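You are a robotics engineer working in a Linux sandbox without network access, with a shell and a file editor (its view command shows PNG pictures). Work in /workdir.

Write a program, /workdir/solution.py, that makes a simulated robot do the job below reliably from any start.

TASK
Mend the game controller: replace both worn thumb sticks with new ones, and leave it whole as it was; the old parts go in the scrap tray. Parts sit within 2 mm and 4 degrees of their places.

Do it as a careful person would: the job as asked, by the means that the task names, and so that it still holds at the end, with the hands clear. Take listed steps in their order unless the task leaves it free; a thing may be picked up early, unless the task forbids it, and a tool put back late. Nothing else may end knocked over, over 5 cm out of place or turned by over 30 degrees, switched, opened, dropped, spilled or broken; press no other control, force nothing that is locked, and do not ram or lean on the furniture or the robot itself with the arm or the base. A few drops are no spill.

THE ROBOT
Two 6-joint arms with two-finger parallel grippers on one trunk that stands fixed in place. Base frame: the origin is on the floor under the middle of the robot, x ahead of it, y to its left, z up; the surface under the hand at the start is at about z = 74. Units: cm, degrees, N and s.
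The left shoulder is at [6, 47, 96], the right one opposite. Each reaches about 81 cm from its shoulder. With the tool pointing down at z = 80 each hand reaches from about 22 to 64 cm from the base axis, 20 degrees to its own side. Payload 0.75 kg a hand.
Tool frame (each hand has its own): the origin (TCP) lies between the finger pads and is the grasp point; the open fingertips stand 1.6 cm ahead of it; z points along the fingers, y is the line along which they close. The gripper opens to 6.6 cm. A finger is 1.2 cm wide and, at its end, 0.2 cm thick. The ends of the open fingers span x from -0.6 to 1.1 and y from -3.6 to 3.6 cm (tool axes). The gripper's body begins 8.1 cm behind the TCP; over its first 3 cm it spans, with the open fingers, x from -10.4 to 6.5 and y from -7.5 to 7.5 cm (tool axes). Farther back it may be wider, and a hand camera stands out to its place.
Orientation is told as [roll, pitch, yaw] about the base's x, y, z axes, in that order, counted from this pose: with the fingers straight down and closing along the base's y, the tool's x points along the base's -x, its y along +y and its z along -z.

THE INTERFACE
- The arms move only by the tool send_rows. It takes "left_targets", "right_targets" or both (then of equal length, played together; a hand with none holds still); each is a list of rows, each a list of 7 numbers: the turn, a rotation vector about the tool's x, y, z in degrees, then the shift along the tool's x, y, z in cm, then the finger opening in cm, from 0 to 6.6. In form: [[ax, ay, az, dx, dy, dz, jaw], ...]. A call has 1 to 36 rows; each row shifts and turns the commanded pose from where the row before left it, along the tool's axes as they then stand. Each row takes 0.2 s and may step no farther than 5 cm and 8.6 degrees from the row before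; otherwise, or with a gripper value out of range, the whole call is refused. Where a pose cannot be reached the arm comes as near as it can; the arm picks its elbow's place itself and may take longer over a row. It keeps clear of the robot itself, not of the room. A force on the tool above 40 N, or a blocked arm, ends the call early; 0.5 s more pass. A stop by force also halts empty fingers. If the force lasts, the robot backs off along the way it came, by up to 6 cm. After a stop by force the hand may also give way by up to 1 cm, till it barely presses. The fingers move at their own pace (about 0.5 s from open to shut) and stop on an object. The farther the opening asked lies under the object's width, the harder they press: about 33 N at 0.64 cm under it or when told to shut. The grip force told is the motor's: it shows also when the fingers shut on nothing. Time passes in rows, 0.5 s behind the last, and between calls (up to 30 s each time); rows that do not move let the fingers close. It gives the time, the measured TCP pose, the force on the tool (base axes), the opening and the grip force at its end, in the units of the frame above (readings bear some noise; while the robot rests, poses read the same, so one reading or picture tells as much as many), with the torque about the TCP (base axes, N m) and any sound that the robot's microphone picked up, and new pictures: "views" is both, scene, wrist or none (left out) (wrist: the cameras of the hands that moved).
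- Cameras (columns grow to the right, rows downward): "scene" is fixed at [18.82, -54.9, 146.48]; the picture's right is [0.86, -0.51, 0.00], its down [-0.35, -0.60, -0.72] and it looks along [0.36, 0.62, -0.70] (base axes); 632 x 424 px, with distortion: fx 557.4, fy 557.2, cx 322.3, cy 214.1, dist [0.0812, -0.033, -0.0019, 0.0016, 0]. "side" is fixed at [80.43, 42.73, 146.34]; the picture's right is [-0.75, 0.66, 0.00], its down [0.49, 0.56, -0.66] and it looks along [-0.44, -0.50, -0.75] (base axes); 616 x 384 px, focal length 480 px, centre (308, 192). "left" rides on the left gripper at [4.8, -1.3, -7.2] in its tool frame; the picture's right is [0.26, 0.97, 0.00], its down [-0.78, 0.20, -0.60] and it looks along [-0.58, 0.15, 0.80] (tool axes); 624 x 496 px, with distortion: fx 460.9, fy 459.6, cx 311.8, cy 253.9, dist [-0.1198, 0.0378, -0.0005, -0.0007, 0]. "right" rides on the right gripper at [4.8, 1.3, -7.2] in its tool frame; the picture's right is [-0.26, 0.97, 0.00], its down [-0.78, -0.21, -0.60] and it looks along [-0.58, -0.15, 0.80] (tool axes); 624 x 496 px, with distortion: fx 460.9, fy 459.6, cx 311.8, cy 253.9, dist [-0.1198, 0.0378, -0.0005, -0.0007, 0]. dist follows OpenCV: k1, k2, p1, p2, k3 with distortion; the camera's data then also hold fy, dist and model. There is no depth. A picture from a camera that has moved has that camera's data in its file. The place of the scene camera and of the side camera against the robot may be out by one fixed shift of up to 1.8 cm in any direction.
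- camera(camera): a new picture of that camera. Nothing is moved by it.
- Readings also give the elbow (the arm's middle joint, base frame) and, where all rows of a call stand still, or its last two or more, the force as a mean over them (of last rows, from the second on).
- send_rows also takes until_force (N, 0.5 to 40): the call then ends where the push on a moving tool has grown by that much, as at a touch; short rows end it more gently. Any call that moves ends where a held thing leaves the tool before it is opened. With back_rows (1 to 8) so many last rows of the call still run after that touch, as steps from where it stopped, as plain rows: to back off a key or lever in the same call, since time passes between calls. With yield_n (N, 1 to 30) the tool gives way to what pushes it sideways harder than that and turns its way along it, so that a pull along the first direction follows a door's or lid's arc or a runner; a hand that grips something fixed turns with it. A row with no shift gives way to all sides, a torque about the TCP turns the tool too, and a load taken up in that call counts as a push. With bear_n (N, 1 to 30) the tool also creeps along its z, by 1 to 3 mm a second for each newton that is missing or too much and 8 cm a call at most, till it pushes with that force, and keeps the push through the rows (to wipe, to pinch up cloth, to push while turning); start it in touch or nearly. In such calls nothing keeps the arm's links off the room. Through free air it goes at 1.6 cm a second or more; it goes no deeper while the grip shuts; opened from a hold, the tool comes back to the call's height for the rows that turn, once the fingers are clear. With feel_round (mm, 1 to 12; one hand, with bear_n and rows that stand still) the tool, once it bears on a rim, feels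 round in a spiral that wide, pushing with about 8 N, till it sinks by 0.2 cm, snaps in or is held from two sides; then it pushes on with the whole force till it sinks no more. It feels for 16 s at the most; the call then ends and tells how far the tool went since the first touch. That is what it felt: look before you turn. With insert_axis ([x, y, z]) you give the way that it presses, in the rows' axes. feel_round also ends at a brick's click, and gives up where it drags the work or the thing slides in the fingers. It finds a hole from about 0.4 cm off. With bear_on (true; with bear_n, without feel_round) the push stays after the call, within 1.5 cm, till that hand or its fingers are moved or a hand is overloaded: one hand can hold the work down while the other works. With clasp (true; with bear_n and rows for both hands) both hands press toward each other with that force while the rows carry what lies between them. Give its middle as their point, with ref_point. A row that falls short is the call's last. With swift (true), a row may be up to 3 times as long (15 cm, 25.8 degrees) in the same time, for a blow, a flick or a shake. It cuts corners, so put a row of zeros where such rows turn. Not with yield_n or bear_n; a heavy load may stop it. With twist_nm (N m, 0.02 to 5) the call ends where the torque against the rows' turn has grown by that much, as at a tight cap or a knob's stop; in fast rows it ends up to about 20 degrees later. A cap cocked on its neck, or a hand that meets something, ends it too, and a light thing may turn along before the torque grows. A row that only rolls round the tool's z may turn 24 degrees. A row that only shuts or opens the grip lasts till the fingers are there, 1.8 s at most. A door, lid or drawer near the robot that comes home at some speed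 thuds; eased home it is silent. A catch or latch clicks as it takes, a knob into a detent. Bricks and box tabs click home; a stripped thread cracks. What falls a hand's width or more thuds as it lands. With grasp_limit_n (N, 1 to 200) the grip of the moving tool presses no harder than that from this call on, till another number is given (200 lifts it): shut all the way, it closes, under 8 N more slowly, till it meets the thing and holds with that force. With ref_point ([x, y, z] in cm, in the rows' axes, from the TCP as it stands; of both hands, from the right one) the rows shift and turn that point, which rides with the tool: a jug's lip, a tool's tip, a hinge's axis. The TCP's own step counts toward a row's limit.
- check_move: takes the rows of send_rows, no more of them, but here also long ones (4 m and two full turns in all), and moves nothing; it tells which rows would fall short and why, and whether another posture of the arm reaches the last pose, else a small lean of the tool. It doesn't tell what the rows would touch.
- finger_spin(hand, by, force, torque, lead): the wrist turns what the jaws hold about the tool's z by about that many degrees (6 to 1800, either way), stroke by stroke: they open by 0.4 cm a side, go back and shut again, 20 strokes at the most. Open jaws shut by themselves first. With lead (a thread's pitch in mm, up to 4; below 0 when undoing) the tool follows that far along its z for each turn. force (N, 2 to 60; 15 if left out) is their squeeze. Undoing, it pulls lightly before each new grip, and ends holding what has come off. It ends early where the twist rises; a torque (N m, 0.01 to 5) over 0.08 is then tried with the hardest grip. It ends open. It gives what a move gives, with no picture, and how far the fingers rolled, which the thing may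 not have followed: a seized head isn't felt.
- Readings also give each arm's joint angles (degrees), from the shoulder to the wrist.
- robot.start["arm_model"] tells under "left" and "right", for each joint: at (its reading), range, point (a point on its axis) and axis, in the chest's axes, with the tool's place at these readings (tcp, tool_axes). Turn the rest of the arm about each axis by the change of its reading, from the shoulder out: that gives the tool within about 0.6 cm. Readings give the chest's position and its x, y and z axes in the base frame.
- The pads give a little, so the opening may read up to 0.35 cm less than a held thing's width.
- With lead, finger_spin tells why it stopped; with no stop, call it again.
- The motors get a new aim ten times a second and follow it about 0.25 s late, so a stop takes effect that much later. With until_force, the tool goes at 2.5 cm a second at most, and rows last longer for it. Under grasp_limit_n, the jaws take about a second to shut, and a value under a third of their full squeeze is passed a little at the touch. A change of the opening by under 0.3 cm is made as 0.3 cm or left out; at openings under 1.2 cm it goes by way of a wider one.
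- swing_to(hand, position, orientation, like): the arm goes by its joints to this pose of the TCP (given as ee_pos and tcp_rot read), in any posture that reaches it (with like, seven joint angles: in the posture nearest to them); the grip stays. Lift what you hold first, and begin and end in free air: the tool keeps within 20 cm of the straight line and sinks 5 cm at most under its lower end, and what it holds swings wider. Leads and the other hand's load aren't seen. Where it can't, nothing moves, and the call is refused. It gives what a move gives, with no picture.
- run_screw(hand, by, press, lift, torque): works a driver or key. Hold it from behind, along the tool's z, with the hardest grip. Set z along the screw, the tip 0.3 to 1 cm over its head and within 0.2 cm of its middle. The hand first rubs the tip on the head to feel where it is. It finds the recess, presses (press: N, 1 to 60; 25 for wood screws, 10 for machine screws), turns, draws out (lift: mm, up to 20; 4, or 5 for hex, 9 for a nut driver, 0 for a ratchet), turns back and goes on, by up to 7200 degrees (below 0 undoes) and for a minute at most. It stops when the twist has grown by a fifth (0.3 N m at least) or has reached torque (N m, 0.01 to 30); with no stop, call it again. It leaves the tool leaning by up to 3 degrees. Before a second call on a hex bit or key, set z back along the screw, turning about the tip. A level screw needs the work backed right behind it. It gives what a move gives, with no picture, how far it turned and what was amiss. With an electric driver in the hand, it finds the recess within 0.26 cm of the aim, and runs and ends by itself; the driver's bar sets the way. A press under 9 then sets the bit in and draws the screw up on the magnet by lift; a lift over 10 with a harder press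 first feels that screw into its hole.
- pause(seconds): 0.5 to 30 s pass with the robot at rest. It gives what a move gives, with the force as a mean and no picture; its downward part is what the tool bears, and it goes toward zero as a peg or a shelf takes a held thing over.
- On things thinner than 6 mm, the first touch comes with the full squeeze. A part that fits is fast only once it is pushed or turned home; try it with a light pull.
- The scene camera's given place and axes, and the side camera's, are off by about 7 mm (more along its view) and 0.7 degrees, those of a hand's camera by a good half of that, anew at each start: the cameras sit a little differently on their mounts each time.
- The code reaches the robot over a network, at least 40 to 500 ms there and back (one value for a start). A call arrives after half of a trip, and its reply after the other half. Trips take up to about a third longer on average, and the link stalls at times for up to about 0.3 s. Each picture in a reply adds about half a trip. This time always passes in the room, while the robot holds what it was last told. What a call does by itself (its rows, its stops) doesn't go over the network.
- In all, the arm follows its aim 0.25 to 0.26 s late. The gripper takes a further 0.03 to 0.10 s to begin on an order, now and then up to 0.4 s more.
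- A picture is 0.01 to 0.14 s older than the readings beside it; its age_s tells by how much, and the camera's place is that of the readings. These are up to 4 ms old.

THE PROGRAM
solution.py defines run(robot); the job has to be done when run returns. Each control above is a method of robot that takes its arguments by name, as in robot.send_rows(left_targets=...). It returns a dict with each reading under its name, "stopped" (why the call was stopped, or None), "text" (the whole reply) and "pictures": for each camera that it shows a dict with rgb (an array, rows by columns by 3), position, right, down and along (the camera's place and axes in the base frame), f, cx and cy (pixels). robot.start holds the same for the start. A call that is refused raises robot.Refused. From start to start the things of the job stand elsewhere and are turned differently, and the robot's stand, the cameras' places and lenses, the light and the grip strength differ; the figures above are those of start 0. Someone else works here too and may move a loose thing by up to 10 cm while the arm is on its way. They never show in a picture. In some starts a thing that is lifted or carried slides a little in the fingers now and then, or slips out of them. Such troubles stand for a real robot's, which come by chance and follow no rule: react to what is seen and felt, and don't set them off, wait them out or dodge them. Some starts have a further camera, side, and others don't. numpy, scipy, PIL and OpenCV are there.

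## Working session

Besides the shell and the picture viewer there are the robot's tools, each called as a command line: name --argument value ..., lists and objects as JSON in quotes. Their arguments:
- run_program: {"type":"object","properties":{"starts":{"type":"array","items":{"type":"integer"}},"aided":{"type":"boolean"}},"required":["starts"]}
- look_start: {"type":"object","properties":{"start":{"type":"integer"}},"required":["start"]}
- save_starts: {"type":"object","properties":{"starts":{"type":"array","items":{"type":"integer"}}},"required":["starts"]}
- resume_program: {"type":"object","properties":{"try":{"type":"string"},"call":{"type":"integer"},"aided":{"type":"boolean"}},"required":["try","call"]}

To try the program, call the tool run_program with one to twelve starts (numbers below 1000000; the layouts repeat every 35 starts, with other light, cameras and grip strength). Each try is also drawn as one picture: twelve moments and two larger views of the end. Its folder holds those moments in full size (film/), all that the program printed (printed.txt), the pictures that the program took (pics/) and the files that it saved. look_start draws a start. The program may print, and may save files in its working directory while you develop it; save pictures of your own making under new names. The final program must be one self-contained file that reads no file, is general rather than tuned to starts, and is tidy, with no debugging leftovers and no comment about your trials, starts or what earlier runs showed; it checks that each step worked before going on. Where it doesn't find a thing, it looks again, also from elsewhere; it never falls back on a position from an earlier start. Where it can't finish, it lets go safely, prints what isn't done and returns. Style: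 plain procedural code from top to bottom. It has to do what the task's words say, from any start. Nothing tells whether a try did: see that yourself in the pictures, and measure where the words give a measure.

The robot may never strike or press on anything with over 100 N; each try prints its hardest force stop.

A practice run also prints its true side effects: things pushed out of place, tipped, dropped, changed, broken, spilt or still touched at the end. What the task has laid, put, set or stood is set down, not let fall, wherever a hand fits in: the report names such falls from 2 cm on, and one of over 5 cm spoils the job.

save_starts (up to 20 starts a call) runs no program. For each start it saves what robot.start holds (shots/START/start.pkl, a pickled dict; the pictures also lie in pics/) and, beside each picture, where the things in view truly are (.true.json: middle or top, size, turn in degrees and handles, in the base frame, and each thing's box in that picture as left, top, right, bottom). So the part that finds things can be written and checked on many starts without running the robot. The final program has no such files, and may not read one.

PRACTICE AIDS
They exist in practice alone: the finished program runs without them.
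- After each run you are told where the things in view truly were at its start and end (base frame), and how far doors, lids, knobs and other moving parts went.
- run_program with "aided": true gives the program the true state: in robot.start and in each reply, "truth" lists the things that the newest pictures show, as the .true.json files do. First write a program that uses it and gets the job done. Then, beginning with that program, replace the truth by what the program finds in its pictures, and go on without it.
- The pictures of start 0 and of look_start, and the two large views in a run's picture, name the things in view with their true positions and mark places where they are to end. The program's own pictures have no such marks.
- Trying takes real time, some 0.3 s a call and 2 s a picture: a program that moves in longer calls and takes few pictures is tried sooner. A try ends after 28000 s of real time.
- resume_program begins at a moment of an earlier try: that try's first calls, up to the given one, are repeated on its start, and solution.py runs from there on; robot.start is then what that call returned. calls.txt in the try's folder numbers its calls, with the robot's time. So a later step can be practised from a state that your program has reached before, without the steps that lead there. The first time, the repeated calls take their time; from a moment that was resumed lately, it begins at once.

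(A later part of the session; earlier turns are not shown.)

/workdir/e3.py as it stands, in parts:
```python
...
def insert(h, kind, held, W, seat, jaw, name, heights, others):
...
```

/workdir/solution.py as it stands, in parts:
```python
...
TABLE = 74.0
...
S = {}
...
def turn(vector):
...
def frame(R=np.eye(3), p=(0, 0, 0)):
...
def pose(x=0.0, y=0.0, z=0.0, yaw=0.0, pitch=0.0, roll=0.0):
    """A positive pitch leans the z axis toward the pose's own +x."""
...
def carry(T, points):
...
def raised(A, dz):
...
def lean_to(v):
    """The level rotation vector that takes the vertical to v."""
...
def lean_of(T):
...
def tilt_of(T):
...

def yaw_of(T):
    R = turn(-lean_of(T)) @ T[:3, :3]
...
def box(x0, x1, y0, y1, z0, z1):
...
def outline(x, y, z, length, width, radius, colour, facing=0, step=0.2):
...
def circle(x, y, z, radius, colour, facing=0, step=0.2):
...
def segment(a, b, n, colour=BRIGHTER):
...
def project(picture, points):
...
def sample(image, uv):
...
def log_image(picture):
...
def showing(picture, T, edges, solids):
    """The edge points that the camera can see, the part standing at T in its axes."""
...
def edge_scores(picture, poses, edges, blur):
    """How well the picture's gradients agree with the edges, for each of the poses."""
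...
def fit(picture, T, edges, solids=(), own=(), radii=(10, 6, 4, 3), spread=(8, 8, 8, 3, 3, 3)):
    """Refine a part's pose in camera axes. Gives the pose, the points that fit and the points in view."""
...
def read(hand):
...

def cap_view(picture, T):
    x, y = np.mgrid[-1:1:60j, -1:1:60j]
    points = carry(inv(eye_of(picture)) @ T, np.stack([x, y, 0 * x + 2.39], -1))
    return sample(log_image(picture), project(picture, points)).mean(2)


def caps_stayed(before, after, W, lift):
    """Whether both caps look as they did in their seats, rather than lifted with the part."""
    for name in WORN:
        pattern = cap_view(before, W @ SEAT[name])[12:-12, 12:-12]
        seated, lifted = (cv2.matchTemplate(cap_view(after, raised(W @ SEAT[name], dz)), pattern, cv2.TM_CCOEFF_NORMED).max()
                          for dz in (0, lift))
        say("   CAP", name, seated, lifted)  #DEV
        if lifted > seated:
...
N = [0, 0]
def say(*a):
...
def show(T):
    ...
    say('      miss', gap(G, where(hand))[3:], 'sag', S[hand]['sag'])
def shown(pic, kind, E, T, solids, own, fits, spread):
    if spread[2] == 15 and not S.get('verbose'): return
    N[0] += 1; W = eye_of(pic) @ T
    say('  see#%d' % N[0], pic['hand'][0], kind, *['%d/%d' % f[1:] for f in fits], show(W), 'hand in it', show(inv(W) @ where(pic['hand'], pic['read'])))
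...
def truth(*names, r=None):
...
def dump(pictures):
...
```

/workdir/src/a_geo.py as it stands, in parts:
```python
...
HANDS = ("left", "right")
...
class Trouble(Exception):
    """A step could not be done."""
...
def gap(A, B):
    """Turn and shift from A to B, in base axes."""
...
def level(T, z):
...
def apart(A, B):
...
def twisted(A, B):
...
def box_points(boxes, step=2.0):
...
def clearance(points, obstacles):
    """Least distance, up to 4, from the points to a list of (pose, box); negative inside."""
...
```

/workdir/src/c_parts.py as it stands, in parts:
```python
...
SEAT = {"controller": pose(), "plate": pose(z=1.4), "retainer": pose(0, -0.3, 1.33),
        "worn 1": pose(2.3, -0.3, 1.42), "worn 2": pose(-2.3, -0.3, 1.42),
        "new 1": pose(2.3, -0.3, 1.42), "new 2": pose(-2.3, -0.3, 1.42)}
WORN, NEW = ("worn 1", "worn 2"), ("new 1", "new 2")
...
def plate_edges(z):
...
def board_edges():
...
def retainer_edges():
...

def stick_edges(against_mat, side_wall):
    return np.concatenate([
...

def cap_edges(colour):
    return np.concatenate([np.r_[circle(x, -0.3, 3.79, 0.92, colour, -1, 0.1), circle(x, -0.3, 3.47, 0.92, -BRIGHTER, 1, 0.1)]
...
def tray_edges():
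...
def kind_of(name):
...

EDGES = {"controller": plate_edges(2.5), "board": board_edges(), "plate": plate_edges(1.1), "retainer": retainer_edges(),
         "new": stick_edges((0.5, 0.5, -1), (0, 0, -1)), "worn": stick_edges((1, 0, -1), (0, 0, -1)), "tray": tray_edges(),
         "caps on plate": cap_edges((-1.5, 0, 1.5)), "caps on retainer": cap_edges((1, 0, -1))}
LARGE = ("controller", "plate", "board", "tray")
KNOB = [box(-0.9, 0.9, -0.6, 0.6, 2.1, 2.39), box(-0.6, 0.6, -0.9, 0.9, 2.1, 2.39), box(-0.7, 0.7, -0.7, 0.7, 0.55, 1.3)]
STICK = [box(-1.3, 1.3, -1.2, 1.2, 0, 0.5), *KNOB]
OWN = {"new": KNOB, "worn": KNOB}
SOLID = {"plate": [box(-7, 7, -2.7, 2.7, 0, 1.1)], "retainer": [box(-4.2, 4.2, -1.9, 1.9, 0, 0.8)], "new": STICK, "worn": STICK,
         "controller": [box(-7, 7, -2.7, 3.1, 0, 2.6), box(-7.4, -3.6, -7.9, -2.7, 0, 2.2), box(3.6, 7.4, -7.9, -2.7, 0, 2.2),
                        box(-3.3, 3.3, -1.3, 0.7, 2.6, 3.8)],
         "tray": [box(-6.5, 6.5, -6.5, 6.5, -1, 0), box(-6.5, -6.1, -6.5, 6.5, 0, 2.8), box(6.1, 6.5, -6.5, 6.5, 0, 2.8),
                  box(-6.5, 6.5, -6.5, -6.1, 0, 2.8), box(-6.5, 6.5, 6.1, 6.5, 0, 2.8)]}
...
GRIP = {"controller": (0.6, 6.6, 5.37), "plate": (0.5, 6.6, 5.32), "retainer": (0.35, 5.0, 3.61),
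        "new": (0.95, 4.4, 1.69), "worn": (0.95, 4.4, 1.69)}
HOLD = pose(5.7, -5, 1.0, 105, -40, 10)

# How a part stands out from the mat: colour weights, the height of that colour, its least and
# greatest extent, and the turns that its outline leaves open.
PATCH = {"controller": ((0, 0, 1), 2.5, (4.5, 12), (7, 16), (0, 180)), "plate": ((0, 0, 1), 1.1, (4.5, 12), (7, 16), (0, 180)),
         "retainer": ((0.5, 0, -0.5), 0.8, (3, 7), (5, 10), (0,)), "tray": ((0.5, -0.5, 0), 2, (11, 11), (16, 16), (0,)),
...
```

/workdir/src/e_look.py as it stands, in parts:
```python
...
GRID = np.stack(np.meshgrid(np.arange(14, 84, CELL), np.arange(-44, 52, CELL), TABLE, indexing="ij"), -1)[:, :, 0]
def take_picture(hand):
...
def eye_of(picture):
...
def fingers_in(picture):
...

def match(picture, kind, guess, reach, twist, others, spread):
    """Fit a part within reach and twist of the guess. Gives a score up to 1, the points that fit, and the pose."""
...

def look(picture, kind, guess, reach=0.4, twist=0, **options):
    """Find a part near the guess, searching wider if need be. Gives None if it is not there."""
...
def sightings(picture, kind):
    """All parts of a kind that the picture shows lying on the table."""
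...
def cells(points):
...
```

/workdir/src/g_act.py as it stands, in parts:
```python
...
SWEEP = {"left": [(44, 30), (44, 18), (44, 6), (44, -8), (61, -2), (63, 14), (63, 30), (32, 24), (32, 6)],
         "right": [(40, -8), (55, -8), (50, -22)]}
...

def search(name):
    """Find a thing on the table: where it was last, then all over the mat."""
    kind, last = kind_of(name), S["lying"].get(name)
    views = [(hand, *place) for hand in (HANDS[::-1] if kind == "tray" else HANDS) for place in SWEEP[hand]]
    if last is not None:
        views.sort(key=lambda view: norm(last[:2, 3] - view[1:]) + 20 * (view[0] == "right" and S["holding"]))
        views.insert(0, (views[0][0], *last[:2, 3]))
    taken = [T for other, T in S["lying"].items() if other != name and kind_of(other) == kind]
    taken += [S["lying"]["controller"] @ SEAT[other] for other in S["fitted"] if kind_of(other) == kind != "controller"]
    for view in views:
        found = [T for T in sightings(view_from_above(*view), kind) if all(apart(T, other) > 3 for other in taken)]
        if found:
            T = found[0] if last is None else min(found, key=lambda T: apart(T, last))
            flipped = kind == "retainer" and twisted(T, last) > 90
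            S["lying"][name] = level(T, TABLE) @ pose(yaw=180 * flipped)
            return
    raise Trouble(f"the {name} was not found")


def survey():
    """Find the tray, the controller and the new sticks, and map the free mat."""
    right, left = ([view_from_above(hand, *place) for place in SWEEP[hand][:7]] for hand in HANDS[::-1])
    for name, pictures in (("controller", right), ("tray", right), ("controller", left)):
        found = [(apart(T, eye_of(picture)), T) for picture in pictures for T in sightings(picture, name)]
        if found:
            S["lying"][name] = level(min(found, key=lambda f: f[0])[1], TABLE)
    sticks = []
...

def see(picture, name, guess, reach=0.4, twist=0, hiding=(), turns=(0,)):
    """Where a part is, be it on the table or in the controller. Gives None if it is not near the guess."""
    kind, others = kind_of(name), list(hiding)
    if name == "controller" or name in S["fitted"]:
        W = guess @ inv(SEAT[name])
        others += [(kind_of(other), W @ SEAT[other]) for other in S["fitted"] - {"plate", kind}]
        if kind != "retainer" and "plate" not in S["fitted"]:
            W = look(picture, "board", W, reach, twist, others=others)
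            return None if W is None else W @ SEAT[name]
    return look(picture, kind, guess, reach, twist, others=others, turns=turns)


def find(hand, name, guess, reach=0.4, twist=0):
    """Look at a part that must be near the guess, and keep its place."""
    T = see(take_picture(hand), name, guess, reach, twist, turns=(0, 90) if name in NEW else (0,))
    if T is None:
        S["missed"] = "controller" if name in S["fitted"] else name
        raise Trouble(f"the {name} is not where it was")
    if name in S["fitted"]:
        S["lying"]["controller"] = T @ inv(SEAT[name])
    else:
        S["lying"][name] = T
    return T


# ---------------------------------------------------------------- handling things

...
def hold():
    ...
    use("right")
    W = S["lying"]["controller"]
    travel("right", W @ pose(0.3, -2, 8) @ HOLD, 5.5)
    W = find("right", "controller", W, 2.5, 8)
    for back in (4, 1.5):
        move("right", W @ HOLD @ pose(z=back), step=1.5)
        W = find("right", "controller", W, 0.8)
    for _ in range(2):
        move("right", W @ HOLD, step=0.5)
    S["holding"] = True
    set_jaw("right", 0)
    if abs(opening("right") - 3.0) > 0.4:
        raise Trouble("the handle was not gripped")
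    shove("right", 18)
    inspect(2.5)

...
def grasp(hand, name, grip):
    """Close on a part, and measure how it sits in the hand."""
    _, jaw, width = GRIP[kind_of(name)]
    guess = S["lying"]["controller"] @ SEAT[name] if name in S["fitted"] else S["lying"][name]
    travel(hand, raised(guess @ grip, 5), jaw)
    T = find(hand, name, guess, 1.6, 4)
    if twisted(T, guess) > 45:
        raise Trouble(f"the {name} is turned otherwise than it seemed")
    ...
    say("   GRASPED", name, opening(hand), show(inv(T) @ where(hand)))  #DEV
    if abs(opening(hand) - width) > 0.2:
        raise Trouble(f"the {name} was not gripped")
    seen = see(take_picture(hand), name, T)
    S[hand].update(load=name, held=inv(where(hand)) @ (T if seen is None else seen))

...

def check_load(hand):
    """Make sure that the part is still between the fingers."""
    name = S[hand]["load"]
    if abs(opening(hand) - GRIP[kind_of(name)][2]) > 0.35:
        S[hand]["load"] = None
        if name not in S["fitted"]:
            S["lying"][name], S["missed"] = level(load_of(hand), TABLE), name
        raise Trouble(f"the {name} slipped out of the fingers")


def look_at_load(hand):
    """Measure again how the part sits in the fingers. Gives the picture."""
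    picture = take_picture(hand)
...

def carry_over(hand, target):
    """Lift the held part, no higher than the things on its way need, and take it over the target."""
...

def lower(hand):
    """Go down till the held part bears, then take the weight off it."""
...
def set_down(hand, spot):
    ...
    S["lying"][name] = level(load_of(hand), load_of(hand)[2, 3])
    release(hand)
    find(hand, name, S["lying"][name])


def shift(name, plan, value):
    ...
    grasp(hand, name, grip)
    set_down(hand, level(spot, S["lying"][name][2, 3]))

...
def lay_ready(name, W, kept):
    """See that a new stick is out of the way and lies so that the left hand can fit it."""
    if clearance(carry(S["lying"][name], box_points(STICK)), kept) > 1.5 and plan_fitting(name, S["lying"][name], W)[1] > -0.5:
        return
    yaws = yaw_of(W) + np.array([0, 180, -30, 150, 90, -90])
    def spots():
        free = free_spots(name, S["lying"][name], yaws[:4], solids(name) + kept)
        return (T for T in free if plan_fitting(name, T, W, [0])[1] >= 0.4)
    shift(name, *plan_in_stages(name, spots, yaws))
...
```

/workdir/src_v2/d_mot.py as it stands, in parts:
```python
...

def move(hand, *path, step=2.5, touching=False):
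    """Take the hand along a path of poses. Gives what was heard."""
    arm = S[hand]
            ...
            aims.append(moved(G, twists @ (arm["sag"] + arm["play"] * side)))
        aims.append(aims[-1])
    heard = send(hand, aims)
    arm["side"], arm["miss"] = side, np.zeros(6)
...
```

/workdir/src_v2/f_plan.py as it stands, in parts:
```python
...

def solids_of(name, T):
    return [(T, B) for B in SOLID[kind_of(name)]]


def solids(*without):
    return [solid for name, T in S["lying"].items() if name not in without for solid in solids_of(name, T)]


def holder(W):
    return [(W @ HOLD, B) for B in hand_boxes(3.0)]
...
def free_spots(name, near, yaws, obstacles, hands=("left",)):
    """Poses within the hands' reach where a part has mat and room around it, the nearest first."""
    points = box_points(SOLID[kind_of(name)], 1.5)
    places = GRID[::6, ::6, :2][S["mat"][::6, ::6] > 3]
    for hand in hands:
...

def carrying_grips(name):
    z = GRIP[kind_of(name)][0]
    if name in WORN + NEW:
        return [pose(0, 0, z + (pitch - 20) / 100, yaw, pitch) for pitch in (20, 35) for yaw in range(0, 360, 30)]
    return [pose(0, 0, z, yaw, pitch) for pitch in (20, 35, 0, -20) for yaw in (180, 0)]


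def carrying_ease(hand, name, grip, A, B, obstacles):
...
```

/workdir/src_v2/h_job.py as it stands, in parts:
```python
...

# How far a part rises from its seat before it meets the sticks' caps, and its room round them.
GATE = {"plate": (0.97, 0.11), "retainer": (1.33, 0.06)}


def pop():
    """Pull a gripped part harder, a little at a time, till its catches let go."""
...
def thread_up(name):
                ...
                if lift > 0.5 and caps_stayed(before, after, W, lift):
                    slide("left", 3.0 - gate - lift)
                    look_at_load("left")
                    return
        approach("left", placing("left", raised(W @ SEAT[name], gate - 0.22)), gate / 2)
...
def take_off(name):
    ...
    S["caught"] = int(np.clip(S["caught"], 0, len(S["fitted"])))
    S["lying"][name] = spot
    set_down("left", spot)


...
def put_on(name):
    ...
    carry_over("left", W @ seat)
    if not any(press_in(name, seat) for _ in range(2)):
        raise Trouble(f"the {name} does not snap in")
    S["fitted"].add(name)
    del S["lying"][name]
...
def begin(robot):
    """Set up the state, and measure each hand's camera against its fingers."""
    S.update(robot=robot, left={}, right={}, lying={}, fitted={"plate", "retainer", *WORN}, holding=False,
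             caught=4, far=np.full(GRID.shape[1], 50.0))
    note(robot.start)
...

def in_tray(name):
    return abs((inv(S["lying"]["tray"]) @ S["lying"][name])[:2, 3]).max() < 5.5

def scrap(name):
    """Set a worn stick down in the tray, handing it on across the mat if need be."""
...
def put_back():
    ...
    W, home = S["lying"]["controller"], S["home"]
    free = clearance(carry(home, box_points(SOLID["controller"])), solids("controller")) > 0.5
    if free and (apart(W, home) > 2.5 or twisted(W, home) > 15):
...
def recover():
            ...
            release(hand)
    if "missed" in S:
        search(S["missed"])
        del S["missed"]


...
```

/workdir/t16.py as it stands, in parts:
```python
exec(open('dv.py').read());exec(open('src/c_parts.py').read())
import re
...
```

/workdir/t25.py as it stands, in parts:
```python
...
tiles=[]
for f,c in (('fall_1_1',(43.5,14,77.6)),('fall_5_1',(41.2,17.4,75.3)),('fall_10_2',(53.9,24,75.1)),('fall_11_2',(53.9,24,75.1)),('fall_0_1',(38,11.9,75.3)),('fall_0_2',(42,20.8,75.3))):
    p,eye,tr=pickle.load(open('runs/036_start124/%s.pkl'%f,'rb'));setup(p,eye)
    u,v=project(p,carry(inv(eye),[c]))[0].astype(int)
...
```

```bash
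cd /workdir && python3 - <<'E'
from sub import sub
# ---- parts
s=open('src/c_parts.py').read()
a=s.index('def stick_edges'); b=s.index('def cap_edges')
s=s[:a]+'''def stick_edges(base, cap):
    wall = (0, 0, -1)
    return np.concatenate([
        outline(0, 0, 0.5, 2.61, 2.41, 0.22, base, -1, 0.1), outline(0, 0, 0.5, 2.61, 2.41, 0.22, wall, 1, 0.1),
        outline(0, 0, 0, 2.61, 2.41, 0.22, base, 1, 0.1),
        circle(0, 0, 2.39, 0.92, cap, -1, 0.1), circle(0, 0, 2.07, 0.92, wall, 1, 0.1)])


def silhouette(eye, base, cap):
    """The outlines of a toppled stick's base and cap, as seen from the eye."""
    across = turn(lean_to(eye - (0, 0, 1)))[:, :2]
    pieces = [np.concatenate([outline(0, 0, z, size, size, radius, colour, step=0.1) for z in heights])
              for heights, size, radius, colour in (((0, 0.5), 2.5, 0.15, base), ((2.07, 2.39), 1.84, 0.92, cap))]
    flat = [np.float32(piece[:, :3] @ across) for piece in pieces]
    hulls = [cv2.convexHull(points, returnPoints=False)[:, 0] for points in flat]
    rows = np.concatenate([segment(a[:3], b[:3], int(norm((b - a)[:3] @ across) / 0.15) + 1, a[6:9])
                           for piece, hull in zip(pieces, hulls) for a, b in zip(piece[hull], piece[np.roll(hull, -1)])])
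    return rows[[all(cv2.pointPolygonTest(points[hull], p, True) < 0.02 for points, hull in zip(flat, hulls))
                 for p in rows[:, :3] @ across]]


'''+s[b:]
open('src/c_parts.py','w').write(s)
sub('c','''EDGES = {"controller": plate_edges(2.5), "board": board_edges(), "plate": plate_edges(1.1), "retainer": retainer_edges(),
         "new": stick_edges((0.5, 0.5, -1), (0, 0, -1)), "worn": stick_edges((1, 0, -1), (0, 0, -1)), "tray": tray_edges(),
         "caps on plate": cap_edges((-1.5, 0, 1.5)), "caps on retainer": cap_edges((1, 0, -1))}
''','''# The colour weights round a stick's base and round its cap.
STICK_COLOURS = {"new": ((0.5, 0.5, -1), (0.5, 0.5, -1)), "worn": ((1, 0, -1), (1, -2, 0)), "worn on board": ((-1, 1, 0), (-1, 0, 0))}
EDGES = {"controller": plate_edges(2.5), "board": board_edges(), "plate": plate_edges(1.1), "retainer": retainer_edges(),
         "tray": tray_edges(), "caps on plate": cap_edges((-1.5, 0, 1.5)), "caps on retainer": cap_edges((1, 0, -1)),
         **{kind: stick_edges(*colours) for kind, colours in STICK_COLOURS.items()}}
''')
sub('c','''OWN = {"new": KNOB, "worn": KNOB}
''','')
sub('c','''         "controller": [box(-7, 7, -2.7, 3.1, 0, 2.6), box(-7.4, -3.6, -7.9, -2.7, 0, 2.2), box(3.6, 7.4, -7.9, -2.7, 0, 2.2),
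                        box(-3.3, 3.3, -1.3, 0.7, 2.6, 3.8)],
''','''         "controller": [box(-7, 7, -2.7, 3.1, 0, 1.8), box(-7.4, -3.6, -7.9, -2.7, 0, 2.2), box(3.6, 7.4, -7.9, -2.7, 0, 2.2)],
''')
# ---- looking
s=open('src/e_look.py').read()
a=s.index('def match('); b=s.index('def look(')
s=s[:a]+'''def patch_of(picture, T):
    """The picture's log brightness on a square of 2 cm round the origin of T."""
    x, y = np.mgrid[-1:1:60j, -1:1:60j]
    points = carry(inv(eye_of(picture)) @ T, np.stack([x, y, 0 * x], -1))
    return sample(log_image(picture), project(picture, points)).mean(2)


def match(picture, kind, guess, reach, twist, others, spread):
    """Fit a part within reach and twist of the guess. Gives a score up to 1, the points that fit, and the pose."""
    to_eye = inv(eye_of(picture))
    T, edges, own = to_eye @ guess, EDGES[kind], KNOB if kind in STICK_COLOURS else ()
    if own and toppled(guess):
        edges, own, spread = silhouette(inv(T)[:3, 3], *STICK_COLOURS[kind]), (), (3, 3, 3, 3, 3, 1)
    solids = fingers_in(picture) + [(to_eye @ G, B) for other, G in others for B in SOLID[other]]
    seen = edges[showing(picture, T, edges, [*solids * (reach < 5), *((T, B) for B in own)])]
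    if reach and len(seen) >= 30:
        grid = np.linspace(-reach, reach, 2 * int(reach / 0.2) + 1)
        places = np.stack(np.meshgrid(grid, grid, 0), -1).reshape(-1, 3) + guess[:3, 3]
        for other, G in others:
            places = places[(norm(places[:, :2] - G[:2, 3], axis=1) > 2.2) | (other != kind_of(kind))]
        poses = np.repeat([[frame(turn([0, 0, a]) @ guess[:3, :3]) for a in np.arange(-twist, twist + 1, 4)]], len(places), 0)
        poses[:, :, :3, 3] = places[:, None]
        poses = to_eye @ poses.reshape(-1, 4, 4)
        T = poses[edge_scores(picture, poses, seen[::len(seen) // 80 + 1], 3).argmax()]
    fits = [fit(picture, T, edges, solids, own, spread=spread)]
    while kind in LARGE and len(fits) < 3 and fits[-1][1] < 0.8 * fits[-1][2]:
        fits.append(fit(picture, fits[-1][0], edges, solids, own, (16, 12, 8, 5, 3), spread))
    T, good, count = max(fits, key=lambda f: f[1] / max(f[2], 50))
    shown(picture, kind, edges, T, solids, own, fits, reach)  #DEV
    T = eye_of(picture) @ T
    wrong_side = tilt_of(T) > 140 and patch_of(picture, T).std() > 0.07
    return 0 if wrong_side else good / max(count, 50), good, T


def best_match(picture, kind, guesses, *search):
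    kinds = ("worn", "worn on board") if kind == "worn" and "plate" not in S["fitted"] else (kind,)
    return max((match(picture, kind, guess, *search) for kind in kinds for guess in guesses), key=lambda m: m[0])


def locate(picture, kind, guess, reach=0.0, twist=0, turns=(0,), others=(), askew=0):
    """Find a part near the guess, or one of its turns. others are the (kind, pose) that may hide it, askew is how
    far from level it may be. The controller and the tray, lying level, also show the hand's true tilt."""
    lean = askew or (4 if kind in LARGE else 0.5)
    spread = (0.1, 0.1, 2, 1, 1, 0.03) if "caps" in kind else (lean, lean, 8, 3, 3, 1)
    score, good, T = best_match(picture, kind, [guess @ pose(yaw=a) for a in turns], reach, twist, others, spread)
    if score < 0.55:
        return None
    if kind in ("controller", "board", "tray") and not askew and good > 140 and tilt_of(T) < 8:
        arm, before = S[picture["hand"]], inv(eye_of(picture)) @ T
        arm["tilt"] = turn(-lean_of(T) * min(1, 22 / norm(before[:3, 3]))) @ arm["tilt"]
        T = eye_of(picture) @ before
    return T


def fallen_parts(picture, kind, x, y, yaw, others):
    """A list of the part that has fallen near x, y, however it has come to lie. It is empty if none is there."""
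    if kind in STICK_COLOURS:
        attitudes = [pose(z=z, yaw=a) for z in (0, 2) for a in range(0, 90, 15)]
        attitudes += [pose(z=2, yaw=a, pitch=25) @ pose(yaw=b) for a in range(0, 360, 60) for b in (0, 30, 60)]
        attitudes += [pose(z=1.8, yaw=a, pitch=100) for a in range(0, 360, 15)]
        attitudes += [pose(z=z, yaw=a, pitch=180) for z in (2.4, 3.8) for a in range(40, 130, 15)]
    else:
        lies = ((0, 0, 0), (2.5, 0, 0), (1.5, 14, 0), (1.5, -14, 0), (1, 0, 24), (1, 0, -24))
        attitudes = [pose(0, 0, z, yaw + a, pitch, roll) for z, pitch, roll in lies for a in range(-48, 49, 8)]
    score, _, T = best_match(picture, kind, pose(x, y, TABLE) @ attitudes, 7, 0, others, (15, 15, 15, 3, 3, 1))
    say("   FALLEN", kind, "%.2f" % score, show(T)); truth(kind[:3], "face", r=S["truth"]); keep(picture, kind, x, y, yaw, others)  #DEV
    return [T] if score > 0.7 and T[0, 3] < S["far"][cells(T[None, :3, 3])[1]] else []


'''+s[b:]
open('src/e_look.py','w').write(s)
sub('a','''def yaw_of(T):''','''def toppled(T):
    return tilt_of(T) > 60


def yaw_of(T):''')
sub('h','''def cap_view(picture, T):
    x, y = np.mgrid[-1:1:60j, -1:1:60j]
    points = carry(inv(eye_of(picture)) @ T, np.stack([x, y, 0 * x + 2.39], -1))
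    return sample(log_image(picture), project(picture, points)).mean(2)


''','')
sub('h','''        pattern = cap_view(before, W @ SEAT[name])[12:-12, 12:-12]
        seated, lifted = (cv2.matchTemplate(cap_view(after, raised(W @ SEAT[name], dz)), pattern, cv2.TM_CCOEFF_NORMED).max()
                          for dz in (0, lift))
''','''        cap = W @ SEAT[name] @ pose(z=2.39)
        pattern = patch_of(before, cap)[12:-12, 12:-12]
        seated, lifted = (cv2.matchTemplate(patch_of(after, raised(cap, dz)), pattern, cv2.TM_CCOEFF_NORMED).max() for dz in (0, lift))
''')
sub('z','''def shown(pic, kind, E, T, solids, own, fits, spread):
    if spread[2] == 15 and not S.get('verbose'): return
''','''def keep(pic, *a):
    if S.get('offline'): return
    N[1] += 1
    pickle.dump(({k: v for k, v in pic.items() if k != 'log'}, eye_of(pic), a, set(S['fitted']), S['truth'].get('truth')), open('fallen%02d.pkl' % N[1], 'wb'))
def shown(pic, kind, E, T, solids, own, fits, reach):
    if reach == 7 and not S.get('verbose'): return
''')
E
cat > t24.py <<'E'
import pickle,time,sys,os
from solution import *
import solution
def setup(p,eye):
    S.update(left=dict(tilt=np.eye(3),eye=inv(p['read'])@eye),right=dict(tilt=np.eye(3),eye=inv(p['read'])@eye),offline=1,truth={},fitted={'plate'},far=np.full(GRID.shape[1],80.))
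for f,xy,av in (('fall_1_1',(45,12),(42,20.8)),('fall_5_1',(43,15),(42,20.5)),('fall_10_2',(51,22),None),('fall_0_1',(40,10),None),('fall_0_2',(39,22),None),('fall_11_1',(42,19),None),('fall_11_2',(52,21),None)):
    p,eye,tr=pickle.load(open('runs/036_start124/%s.pkl'%f,'rb'));setup(p,eye)
    log=[];m=solution.match
    def mm(*a):
        r=m(*a);log.append(r);return r
    solution.match=mm
    t=time.time();T=fallen_parts(p,'new',*xy,0,[('new',pose(*av,TABLE))] if av else [])
    solution.match=m
    print(f,'%.1fs'%(time.time()-t),[(t['centre'],t['tilt']) for t in tr if 'new' in t['name']])
    for lo,hi in ((0,50),(50,140),(140,181)):
        c=sorted([r for r in log if lo<=tilt_of(r[2])<hi],key=lambda r:-r[0])[:1]
        for r in c: print('    %.2f %d'%r[:2],carry(r[2],(0,0,1.2)),'tilt %.0f'%tilt_of(r[2]),'std %.3f'%patch_of(p,r[2]).std())
E
./mk.sh main.py && python3 t24.py
```

```text
fall_1_1 16.3s [([43.5, 14.0, 77.6], 14), ([42.0, 20.8, 75.3], 0)]
    0.95 162 [43.55 14.13 77.78] tilt 13 std 0.310
    0.57 69 [43.66 14.26 77.33] tilt 94 std 0.107
    0.00 26 [43.5  13.96 75.71] tilt 176 std 0.329
fall_5_1 15.5s [([41.2, 17.4, 75.3], 180), ([42.0, 20.5, 75.3], 0)]
    0.80 148 [41.5  17.32 78.48] tilt 6 std 0.016
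    0.53 68 [41.42 17.04 76.19] tilt 99 std 0.031
    0.95 75 [41.4  17.42 76.89] tilt 178 std 0.007
fall_10_2 16.2s [([40.9, 17.3, 75.3], 180), ([53.9, 24.0, 75.1], 100)]
    0.68 112 [53.89 23.27 75.72] tilt 8 std 0.392
    0.79 99 [54.09 23.69 76.41] tilt 98 std 0.112
    0.00 38 [54.13 24.01 76.48] tilt 172 std 0.368
fall_0_1 15.2s [([38.0, 11.9, 75.3], 0), ([30.1, 21.2, 75.3], 0)]
    0.91 157 [38.13 12.19 75.22] tilt 1 std 0.334
    0.56 68 [38.32 12.61 76.02] tilt 98 std 0.017
    0.00 29 [38.74 12.36 75.35] tilt 175 std 0.335
fall_0_2 17.3s [([38.0, 11.9, 75.3], 0), ([42.0, 20.8, 75.3], 0)]
    0.95 177 [41.98 20.24 75.63] tilt 4 std 0.268
    0.54 66 [41.86 19.58 71.06] tilt 103 std 0.147
    0.35 27 [41.76 19.67 74.36] tilt 179 std 0.059
fall_11_1 18.2s [([40.9, 17.3, 75.3], 180), ([53.9, 24.0, 75.1], 100)]
    0.80 148 [41.05 17.32 78.39] tilt 5 std 0.014
    0.51 61 [40.94 17.25 77.02] tilt 105 std 0.026
    0.97 73 [40.94 17.31 76.38] tilt 178 std 0.006
fall_11_2 17.2s [([40.9, 17.3, 75.3], 180), ([53.9, 24.0, 75.1], 100)]
    0.64 115 [54.11 23.53 76.4 ] tilt 18 std 0.357
    0.87 109 [54.11 23.68 76.27] tilt 98 std 0.114
    0.00 38 [54.14 24.04 76.28] tilt 172 std 0.369
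```

```bash
cd /workdir && python3 - <<'E'
from sub import sub
sub('e','.std() > 0.07','.std() > 0.1')
# ---- moving
sub('d','''def move(hand, *path, step=2.5, touching=False):
    """Take the hand along a path of poses. Gives what was heard."""''','''def move(hand, *path, step=2.5, touching=False, flowing=False):
    """Take the hand along a path of poses, halting at each unless it is flowing. Gives what was heard."""''')
sub('d','''        aims.append(aims[-1])
    heard = send(hand, aims)''','''        if not flowing or target is path[-1]:
            aims.append(aims[-1])
    heard = send(hand, aims)''')
# ---- planning
sub('f','''def solids_of(name, T):
    return [(T, B) for B in SOLID[kind_of(name)]]
''','''def solids_of(name, T):
    parts = S["fitted"] if name == "controller" else ()
    return [(T, B) for B in SOLID[kind_of(name)]] + [solid for part in parts for solid in solids_of(part, T @ SEAT[part])]


def points_of(name, T):
    return carry(T, box_points(SOLID[kind_of(name)], 1.2))
''')
sub('f','''    points = box_points(SOLID[kind_of(name)], 1.5)
    places''','''    points = points_of(name, pose())
    places''')
sub('f','''def carrying_grips(name):
    z = GRIP[kind_of(name)][0]
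    if name in WORN + NEW:
''','''def carrying_grips(name):
    """The ways to grip a lying part. A toppled stick is taken by its base, the hand leaning toward its cap."""
    T, z = S["lying"][name], GRIP[kind_of(name)][0]
    if toppled(T):
        return [pose(z=0.25, pitch=lean - tilt_of(T)) @ pose(z=-0.35, yaw=yaw) for lean in (35, 10, -15) for yaw in (0, 180)]
    if name in WORN + NEW:
''')
sub('f','''    _, jaw, width = GRIP[kind_of(name)]
    least = min(ease(hand, A @ grip, jaw, obstacles), ease(hand, B @ grip, min(jaw, width + 1.5), obstacles))
    if least < -2:
        return least - 3
''','''    _, jaw, width = GRIP[kind_of(name)]
    least = (41 - max(tilt_of(A @ grip), tilt_of(B @ grip))) / 3
    for T, gape in ((B, min(jaw, width + 1.5)), (A, jaw), (None, 0)):
        pass
''')
sub('f','''    for T, gape in ((B, min(jaw, width + 1.5)), (A, jaw), (None, 0)):
        pass
''','''    if least > -2:
        least = min(least, ease(hand, A @ grip, jaw, obstacles), ease(hand, B @ grip, min(jaw, width + 1.5), obstacles))
    if least < -2:
        return least - 3
''')
# ---- finding
s=open('src/g_act.py').read()
a=s.index('def search('); b=s.index('def survey(')
s=s[:a]+'''def search(name):
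    """Find a thing on the table: where it was last, then all over the mat."""
    kind, last = kind_of(name), S["lying"].get(name)
    views = [(hand, *place) for hand in (HANDS[::-1] if kind == "tray" else HANDS) for place in SWEEP[hand]]
    if last is not None:
        views.sort(key=lambda view: norm(last[:2, 3] - view[1:]) + 20 * (view[0] == "right" and S["holding"]))
        views.insert(0, (views[0][0], *last[:2, 3]))
    taken = [T for other, T in S["lying"].items() if other != name and kind_of(other) == kind]
    taken += [S["lying"]["controller"] @ SEAT[other] for other in S["fitted"] if kind_of(other) == kind]
    opened = name == "controller" and "plate" not in S["fitted"]
    for hand, x, y in views:
        picture = view_from_above(hand, x, y)
        if name in S["fallen"] or opened:
            found = fallen_parts(picture, "board" if opened else kind, x, y, yaw_of(last), [(kind, T) for T in taken])
        else:
            found = [level(T, TABLE) for T in sightings(picture, kind) if all(apart(T, other) > 3 for other in taken)]
        if found:
            T = found[0] if last is None else min(found, key=lambda T: apart(T, last))
            flipped = kind == "retainer" and twisted(T, last) > 90
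            S["lying"][name] = T @ pose(yaw=180 * flipped)
            S["missed"].discard(name)
            return
    raise Trouble(f"the {name} was not found")


'''+s[b:]
a=s.index('def see('); b=s.index('# ---------------------------------------------------------------- handling')
s=s[:a]+'''def see(picture, name, guess, reach=0.4, twist=0, hiding=(), turns=(0,)):
    """Where a part is, be it on the table or in the controller. Gives None if it is not near the guess."""
    kind, others = kind_of(name), list(hiding)
    if name == "controller" or name in S["fitted"]:
        W = guess @ inv(SEAT[name])
        others += [(kind_of(other), W @ SEAT[other]) for other in S["fitted"] - {"plate", kind}]
        if kind != "retainer" and "plate" not in S["fitted"]:
            W = look(picture, "board", W, reach, twist, others=others)
            return None if W is None else W @ SEAT[name]
    return look(picture, kind, guess, reach, twist, others=others, turns=turns, askew=8 * (name in S["fallen"]))


def find(hand, name, guess, reach=0.4, twist=0, otherwise="missed"):
    """Look at a part that must be near the guess, and keep its place."""
    T = see(take_picture(hand), name, guess, reach, twist, turns=(0, 90) if name in NEW and not toppled(guess) else (0,))
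    if T is None:
        S[otherwise].add("controller" if name in S["fitted"] else name)
        raise Trouble(f"the {name} is not where it was")
    if name in S["fitted"]:
        S["lying"]["controller"] = T @ inv(SEAT[name])
    else:
        S["lying"][name] = T
    return T


'''+s[b:]
a=s.index('def check_load('); b=s.index('def look_at_load(')
s=s[:a]+'''def check_load(hand):
    """Make sure that the part is still between the fingers."""
    name = S[hand]["load"]
    if abs(opening(hand) - S[hand]["width"]) > 0.35:
        S[hand]["load"] = None
        if name not in S["fitted"]:
            S["lying"][name] = level(load_of(hand), TABLE)
            S["fallen"].add(name)
        raise Trouble(f"the {name} slipped out of the fingers")


'''+s[b:]
a=s.index('def carry_over('); b=s.index('def lower(')
s=s[:a]+'''def lowest(name, T):
    return points_of(name, T)[:, 2].min()


def floor_under(name):
    """The table's height, as the hand that took the part has seen it."""
    return min(lowest(name, S["lying"][name]), S["lying"]["controller"][2, 3] + 1)


def carry_over(hand, target):
    """Take the held part over the target, all the way no higher than the things under it need."""
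    name, held, obstacles = S[hand]["load"], S[hand]["held"], []
    floor = floor_under(name)
    for other in S["lying"].keys() - {name}:
        doubt = 0 if other == "controller" and S["holding"] else 2
        obstacles += [(T, B + box(-doubt, doubt, -doubt, doubt, 0, 0)) for T, B in solids_of(other, level(S["lying"][other], floor))]
    way, needed = [where(hand), *between(hand, where(hand), placing(hand, target), 1.5)], []
    for G in way:
        points = points_of(name, G @ held)
        lifts = floor - points[:, 2].min() + np.linspace(1.5, 4.8, 12)
        needed.append(G[2, 3] + next((dz for dz in lifts if clearance(points + (0, 0, dz), obstacles) > 0.95), lifts[-1]))
    needed[0], needed[-1] = max(needed[0], way[0][2, 3]), max(needed[-1], way[-1][2, 3])
    way = [raised(G, max(z - max(abs(k - n) - 1, 0) for n, z in enumerate(needed)) - G[2, 3]) for k, G in enumerate(way)]
    say("   CARRY", name, np.array([lowest(name, G @ held) - floor for G in way]).round(1))  #DEV
    for path, step in ((way[:1], 0.8), (way[1:], 2)):
        heard = move(hand, *path, step=step, flowing=True)
        check_load(hand)
        if "stopped" in heard:
            raise Trouble(f"the {hand} hand was stopped while it carried the {name}")


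'''+s[b:]
open('src/g_act.py','w').write(s)
sub('g','''    if twisted(T, guess) > 45:''','''    if norm(gap(guess, T)[:3]) > 45:''')
sub('g','''    if abs(opening(hand) - width) > 0.2:
        raise Trouble(f"the {name} was not gripped")
    seen = see(take_picture(hand), name, T)
    S[hand].update(load=name, held=inv(where(hand)) @ (T if seen is None else seen))''','''    if not (2.2 < opening(hand) < 2.8 if toppled(T) else abs(opening(hand) - width) < 0.2):
        raise Trouble(f"the {name} was not gripped")
    seen = see(take_picture(hand), name, T)
    S[hand].update(load=name, width=opening(hand), held=inv(where(hand)) @ (T if seen is None else seen))''')
sub('g','''    release(hand)
    find(hand, name, S["lying"][name])
''','''    release(hand)
    if name not in S["fallen"]:
        find(hand, name, S["lying"][name], otherwise="fallen")
''')
sub('g','''    set_down(hand, level(spot, S["lying"][name][2, 3]))''','''    set_down(hand, raised(spot, floor_under(name) - lowest(name, spot)))''')
sub('g','''    """See that a new stick is out of the way and lies so that the left hand can fit it."""
    if clearance(carry(S["lying"][name], box_points(STICK)), kept) > 1.5 and plan_fitting(name, S["lying"][name], W)[1] > -0.5:
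        return''','''    """See that a part is out of the way and lies so that the left hand can fit it."""
    T = S["lying"][name]
    if clearance(points_of(name, T), kept) > 1.5 and plan_fitting(name, T, W)[1] > (-0.5 if name in NEW else -1.2):
        return''')
sub('g','''[0])[1] >= 0.4)''','''[0])[1] >= 0.3)''')
open('src/g_act.py','a').write('''

def plan_relaying(name):
    """Plan to lay a fallen part on the free mat. A toppled stick is turned 70 degrees toward standing,
    which from its side is enough; if that cannot be reached, it is first laid where it can."""
    T, W = S["lying"][name], S["lying"]["controller"]
    obstacles = solids(name) + holder(W)
    if not toppled(T):
        return plan_shift(name, free_spots(name, level(T, W[2, 3]), yaw_of(T) + np.array([0, -30, 30, -90, 90]), obstacles))
    for tilt, near, yaws in ((tilt_of(T) - 70, level(T, W[2, 3] + 0.7), range(0, 360, 30)),
                             (tilt_of(T), pose(40, 10, T[2, 3]), (80, 110, 50))):
        plan = plan_shift(name, (spot @ pose(pitch=tilt) for spot in free_spots(name, near, yaws, obstacles)))
        if plan[1] > -1:
            break
    return plan


def retrieve(name):
    """Find a part that has fallen, and see that it lies upright with room round it, or in its place."""
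    if S["holding"]:
        let_go()
    for _ in range(6):
        search(name)
        T, W = S["lying"][name], S["lying"]["controller"]
        if name in GATE and apart(T, W @ SEAT[name]) < 2:
            use("left")
            travel("left", W @ pose(0, 0, 7.5, 180, 20), 6.6)
            if find("left", name, T, 1.6, 4)[2, 3] < (W @ SEAT[name])[2, 3] + 0.8:
                S["fitted"].add(name)
                del S["lying"][name]
                break
        elif name in WORN and in_tray(name):
            break
        elif tilt_of(T) < 12 and clearance(points_of(name, T), solids(name)) > 0.5:
            S["lying"][name] = level(T, TABLE)
            break
        shift(name, *plan_relaying(name))
    else:
        raise Trouble(f"the {name} does not come to lie upright")
    S["fallen"].remove(name)
''')
# ---- job
sub('h','''# How far a part rises from its seat before it meets the sticks' caps, and its room round them.
GATE = {"plate": (0.97, 0.11), "retainer": (1.33, 0.06)}


''','''
''')
sub('c','''HOLD = pose(5.7, -5, 1.0, 105, -40, 10)
''','''HOLD = pose(5.7, -5, 1.0, 105, -40, 10)

# How far a part rises from its seat before it meets the sticks' caps, and its room round them.
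GATE = {"plate": (0.97, 0.11), "retainer": (1.33, 0.06)}
''')
sub('h','''                    slide("left", 3.0 - gate - lift)
                    look_at_load("left")
                    return''','''                    slide("left", 3.0 - gate - lift)
                    return''')
sub('h','''    S["lying"][name] = spot
    set_down("left", spot)''','''    S["lying"][name] = spot
    look_at_load("left")
    set_down("left", spot)''')
sub('h','''    W = S["lying"]["controller"]
    if name in NEW:
        lay_ready(name, W, holder(W))
    hold()''','''    W = S["lying"]["controller"]
    lay_ready(name, W, holder(W))
    hold()''')
sub('h','''    if not any(press_in(name, seat) for _ in range(2)):
        raise Trouble(f"the {name} does not snap in")
''','''    for _ in range(2):
        snapped = press_in(name, seat)
        threaded = name in GATE and (inv(S["lying"]["controller"] @ seat) @ load_of("left"))[2, 3] < 0.7
        if snapped or threaded:
            break
    else:
        raise Trouble(f"the {name} does not snap in")
''')
sub('h','''holding=False,
             caught=4,''','''holding=False,
             missed=set(), fallen=set(), caught=4,''')
sub('h','''    free = clearance(carry(home, box_points(SOLID["controller"])), solids("controller")) > 0.5''','''    free = clearance(points_of("controller", home), solids("controller")) > 0.5''')
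sub('h','''    if "missed" in S:
        search(S["missed"])
        del S["missed"]
''','''    for name in S["missed"] - S["fallen"]:
        search(name)
    for name in list(S["fallen"]):
        retrieve(name)
''')
s=open('src/h_job.py').read()
a=s.index('def in_tray('); b=s.index('def scrap(')
f=s[a:b]; open('src/h_job.py','w').write(s[:a]+s[b:])
sub('f','def holder(W):',f+'def holder(W):')
E
./mk.sh main.py; head -12 src/h_job.py; ls -d runs/0*/survey.pkl | sed 's/runs.//;s/.survey.pkl//' | tr '\n' ' '; cat dv.py
```

```text
# ---------------------------------------------------------------- taking the controller apart


def pop():
    """Pull a gripped part harder, a little at a time, till its catches let go."""
    start = where("left")
    heard = move("left", raised(start, 0.2), step=0.1, touching=True)
    for _ in range(16):
        check_load("left")
        if "pop" in heard or where("left")[2, 3] - start[2, 3] > 1.2:
025_start11 025_start13 025_start14 025_start16 025_start20 025_start23 025_start24 025_start25 025_start26 025_start3 025_start4 025_start8 026_start119 026_start143 026_start43 026_start46 026_start48 026_start59 026_start90 026_start95 027_start1 028_start0 028_start13 028_start15 028_start19 028_start21 028_start23 028_start25 028_start3 028_start31 028_start6 028_start8 029_start0 029_start21 031_start107 031_start109 031_start110 031_start112 032_start114 032_start115 032_start116 032_start117 032_start118 032_start154 033_start108 033_start111 033_start153 033_start189 035_start113 035_start120 035_start121 035_start122 035_start123 035_start124 036_start121 036_start124 import warnings,pickle,json,glob,inspect,sys;warnings.simplefilter('ignore')
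exec(open('src/a_geo.py').read());exec(open('src/b_vis.py').read())
from mont import mont
from dev import load,ortho,zoom
np.set_printoptions(suppress=True,precision=3,linewidth=200)
def rd(r,h): return frame(Rotation.from_euler('xyz',r[h+'_tcp_rot'],degrees=True).as_matrix()@TIP[:3,:3],r[h+'_ee_pos'])@TIP
def draw(pic,T,E,solids=(),own=(),s=2,im=None):
    if im is None: im=cv2.resize(pic['rgb'][:,:,::-1],None,fx=s,fy=s,interpolation=cv2.INTER_CUBIC)
    E=E[showing(pic,T,E,[*solids,*((T,B) for B in own)])]
    if len(E)==0:return im
    q,n,ok=nearest_edges(pic,T,E,3);uv=project(pic,carry(T,E[:,:3]));ok&=norm(q-uv,axis=1)<1.2
    for (u,v),g in zip(uv,ok): cv2.circle(im,(int((u+.5)*s*8),int((v+.5)*s*8)),10,(0,255,0) if g else (0,0,255),-1,cv2.LINE_AA,3)
    return im
def defaults(f): return {k:v.default for k,v in inspect.signature(f).parameters.items()}
def bundle(pics,Ts,make,par,free,rounds=(6,4,3),solids=None,own=()):
    from scipy.optimize import least_squares
    par=dict(par);Ts=list(Ts);solids=solids or [()]*len(pics)
    st=lambda x:frame(turn(x[:3]),x[3:])
    for r in rounds:
        obs=[];E0=make(**par);D=[]
        for k,(p,T) in enumerate(zip(pics,Ts)):
            Ts[k]=T=fit(p,T,E0,solids[k],own,(r,r))[0];q,n,ok=nearest_edges(p,T,E0,r);obs.append((q,n,ok&showing(p,T,E0,[*solids[k],*((T,B) for B in own)])))
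        for f in free:
            for e in (1e-4,-1e-4):
                q=dict(par);q[f]+=e;E1=make(**q)
                if len(E1)==len(E0):break
            D.append((E1[:,:3]-E0[:,:3])/e)
        D=np.array(D)
        def res(x):
            P=E0[:,:3]+np.einsum('f,fnc->nc',x[:len(free)],D)
            return np.r_[np.concatenate([np.sum((project(p,carry(T@st(x[len(free)+6*k:][:6]),P[ok]))-q[ok])*n[ok],1) for k,(p,T,(q,n,ok)) in enumerate(zip(pics,Ts,obs))]),x[:len(free)]*0.5]
        s=least_squares(res,np.zeros(len(free)+6*len(pics)),loss='cauchy',f_scale=r/8)
        for k,f in enumerate(free):par[f]+=s.x[k]
        Ts=[T@st(s.x[len(free)+6*k:][:6]) for k,T in enumerate(Ts)]
    print({f:round(float(par[f]),3) for f in free},np.median(abs(s.fun)).round(3))
    return par,Ts
def show(T): return '(%.2f %.2f %.2f | %.1f %.1f yaw %.1f)'%(*T[:3,3],*lean_of(T)[:2],yaw_of(T))
```

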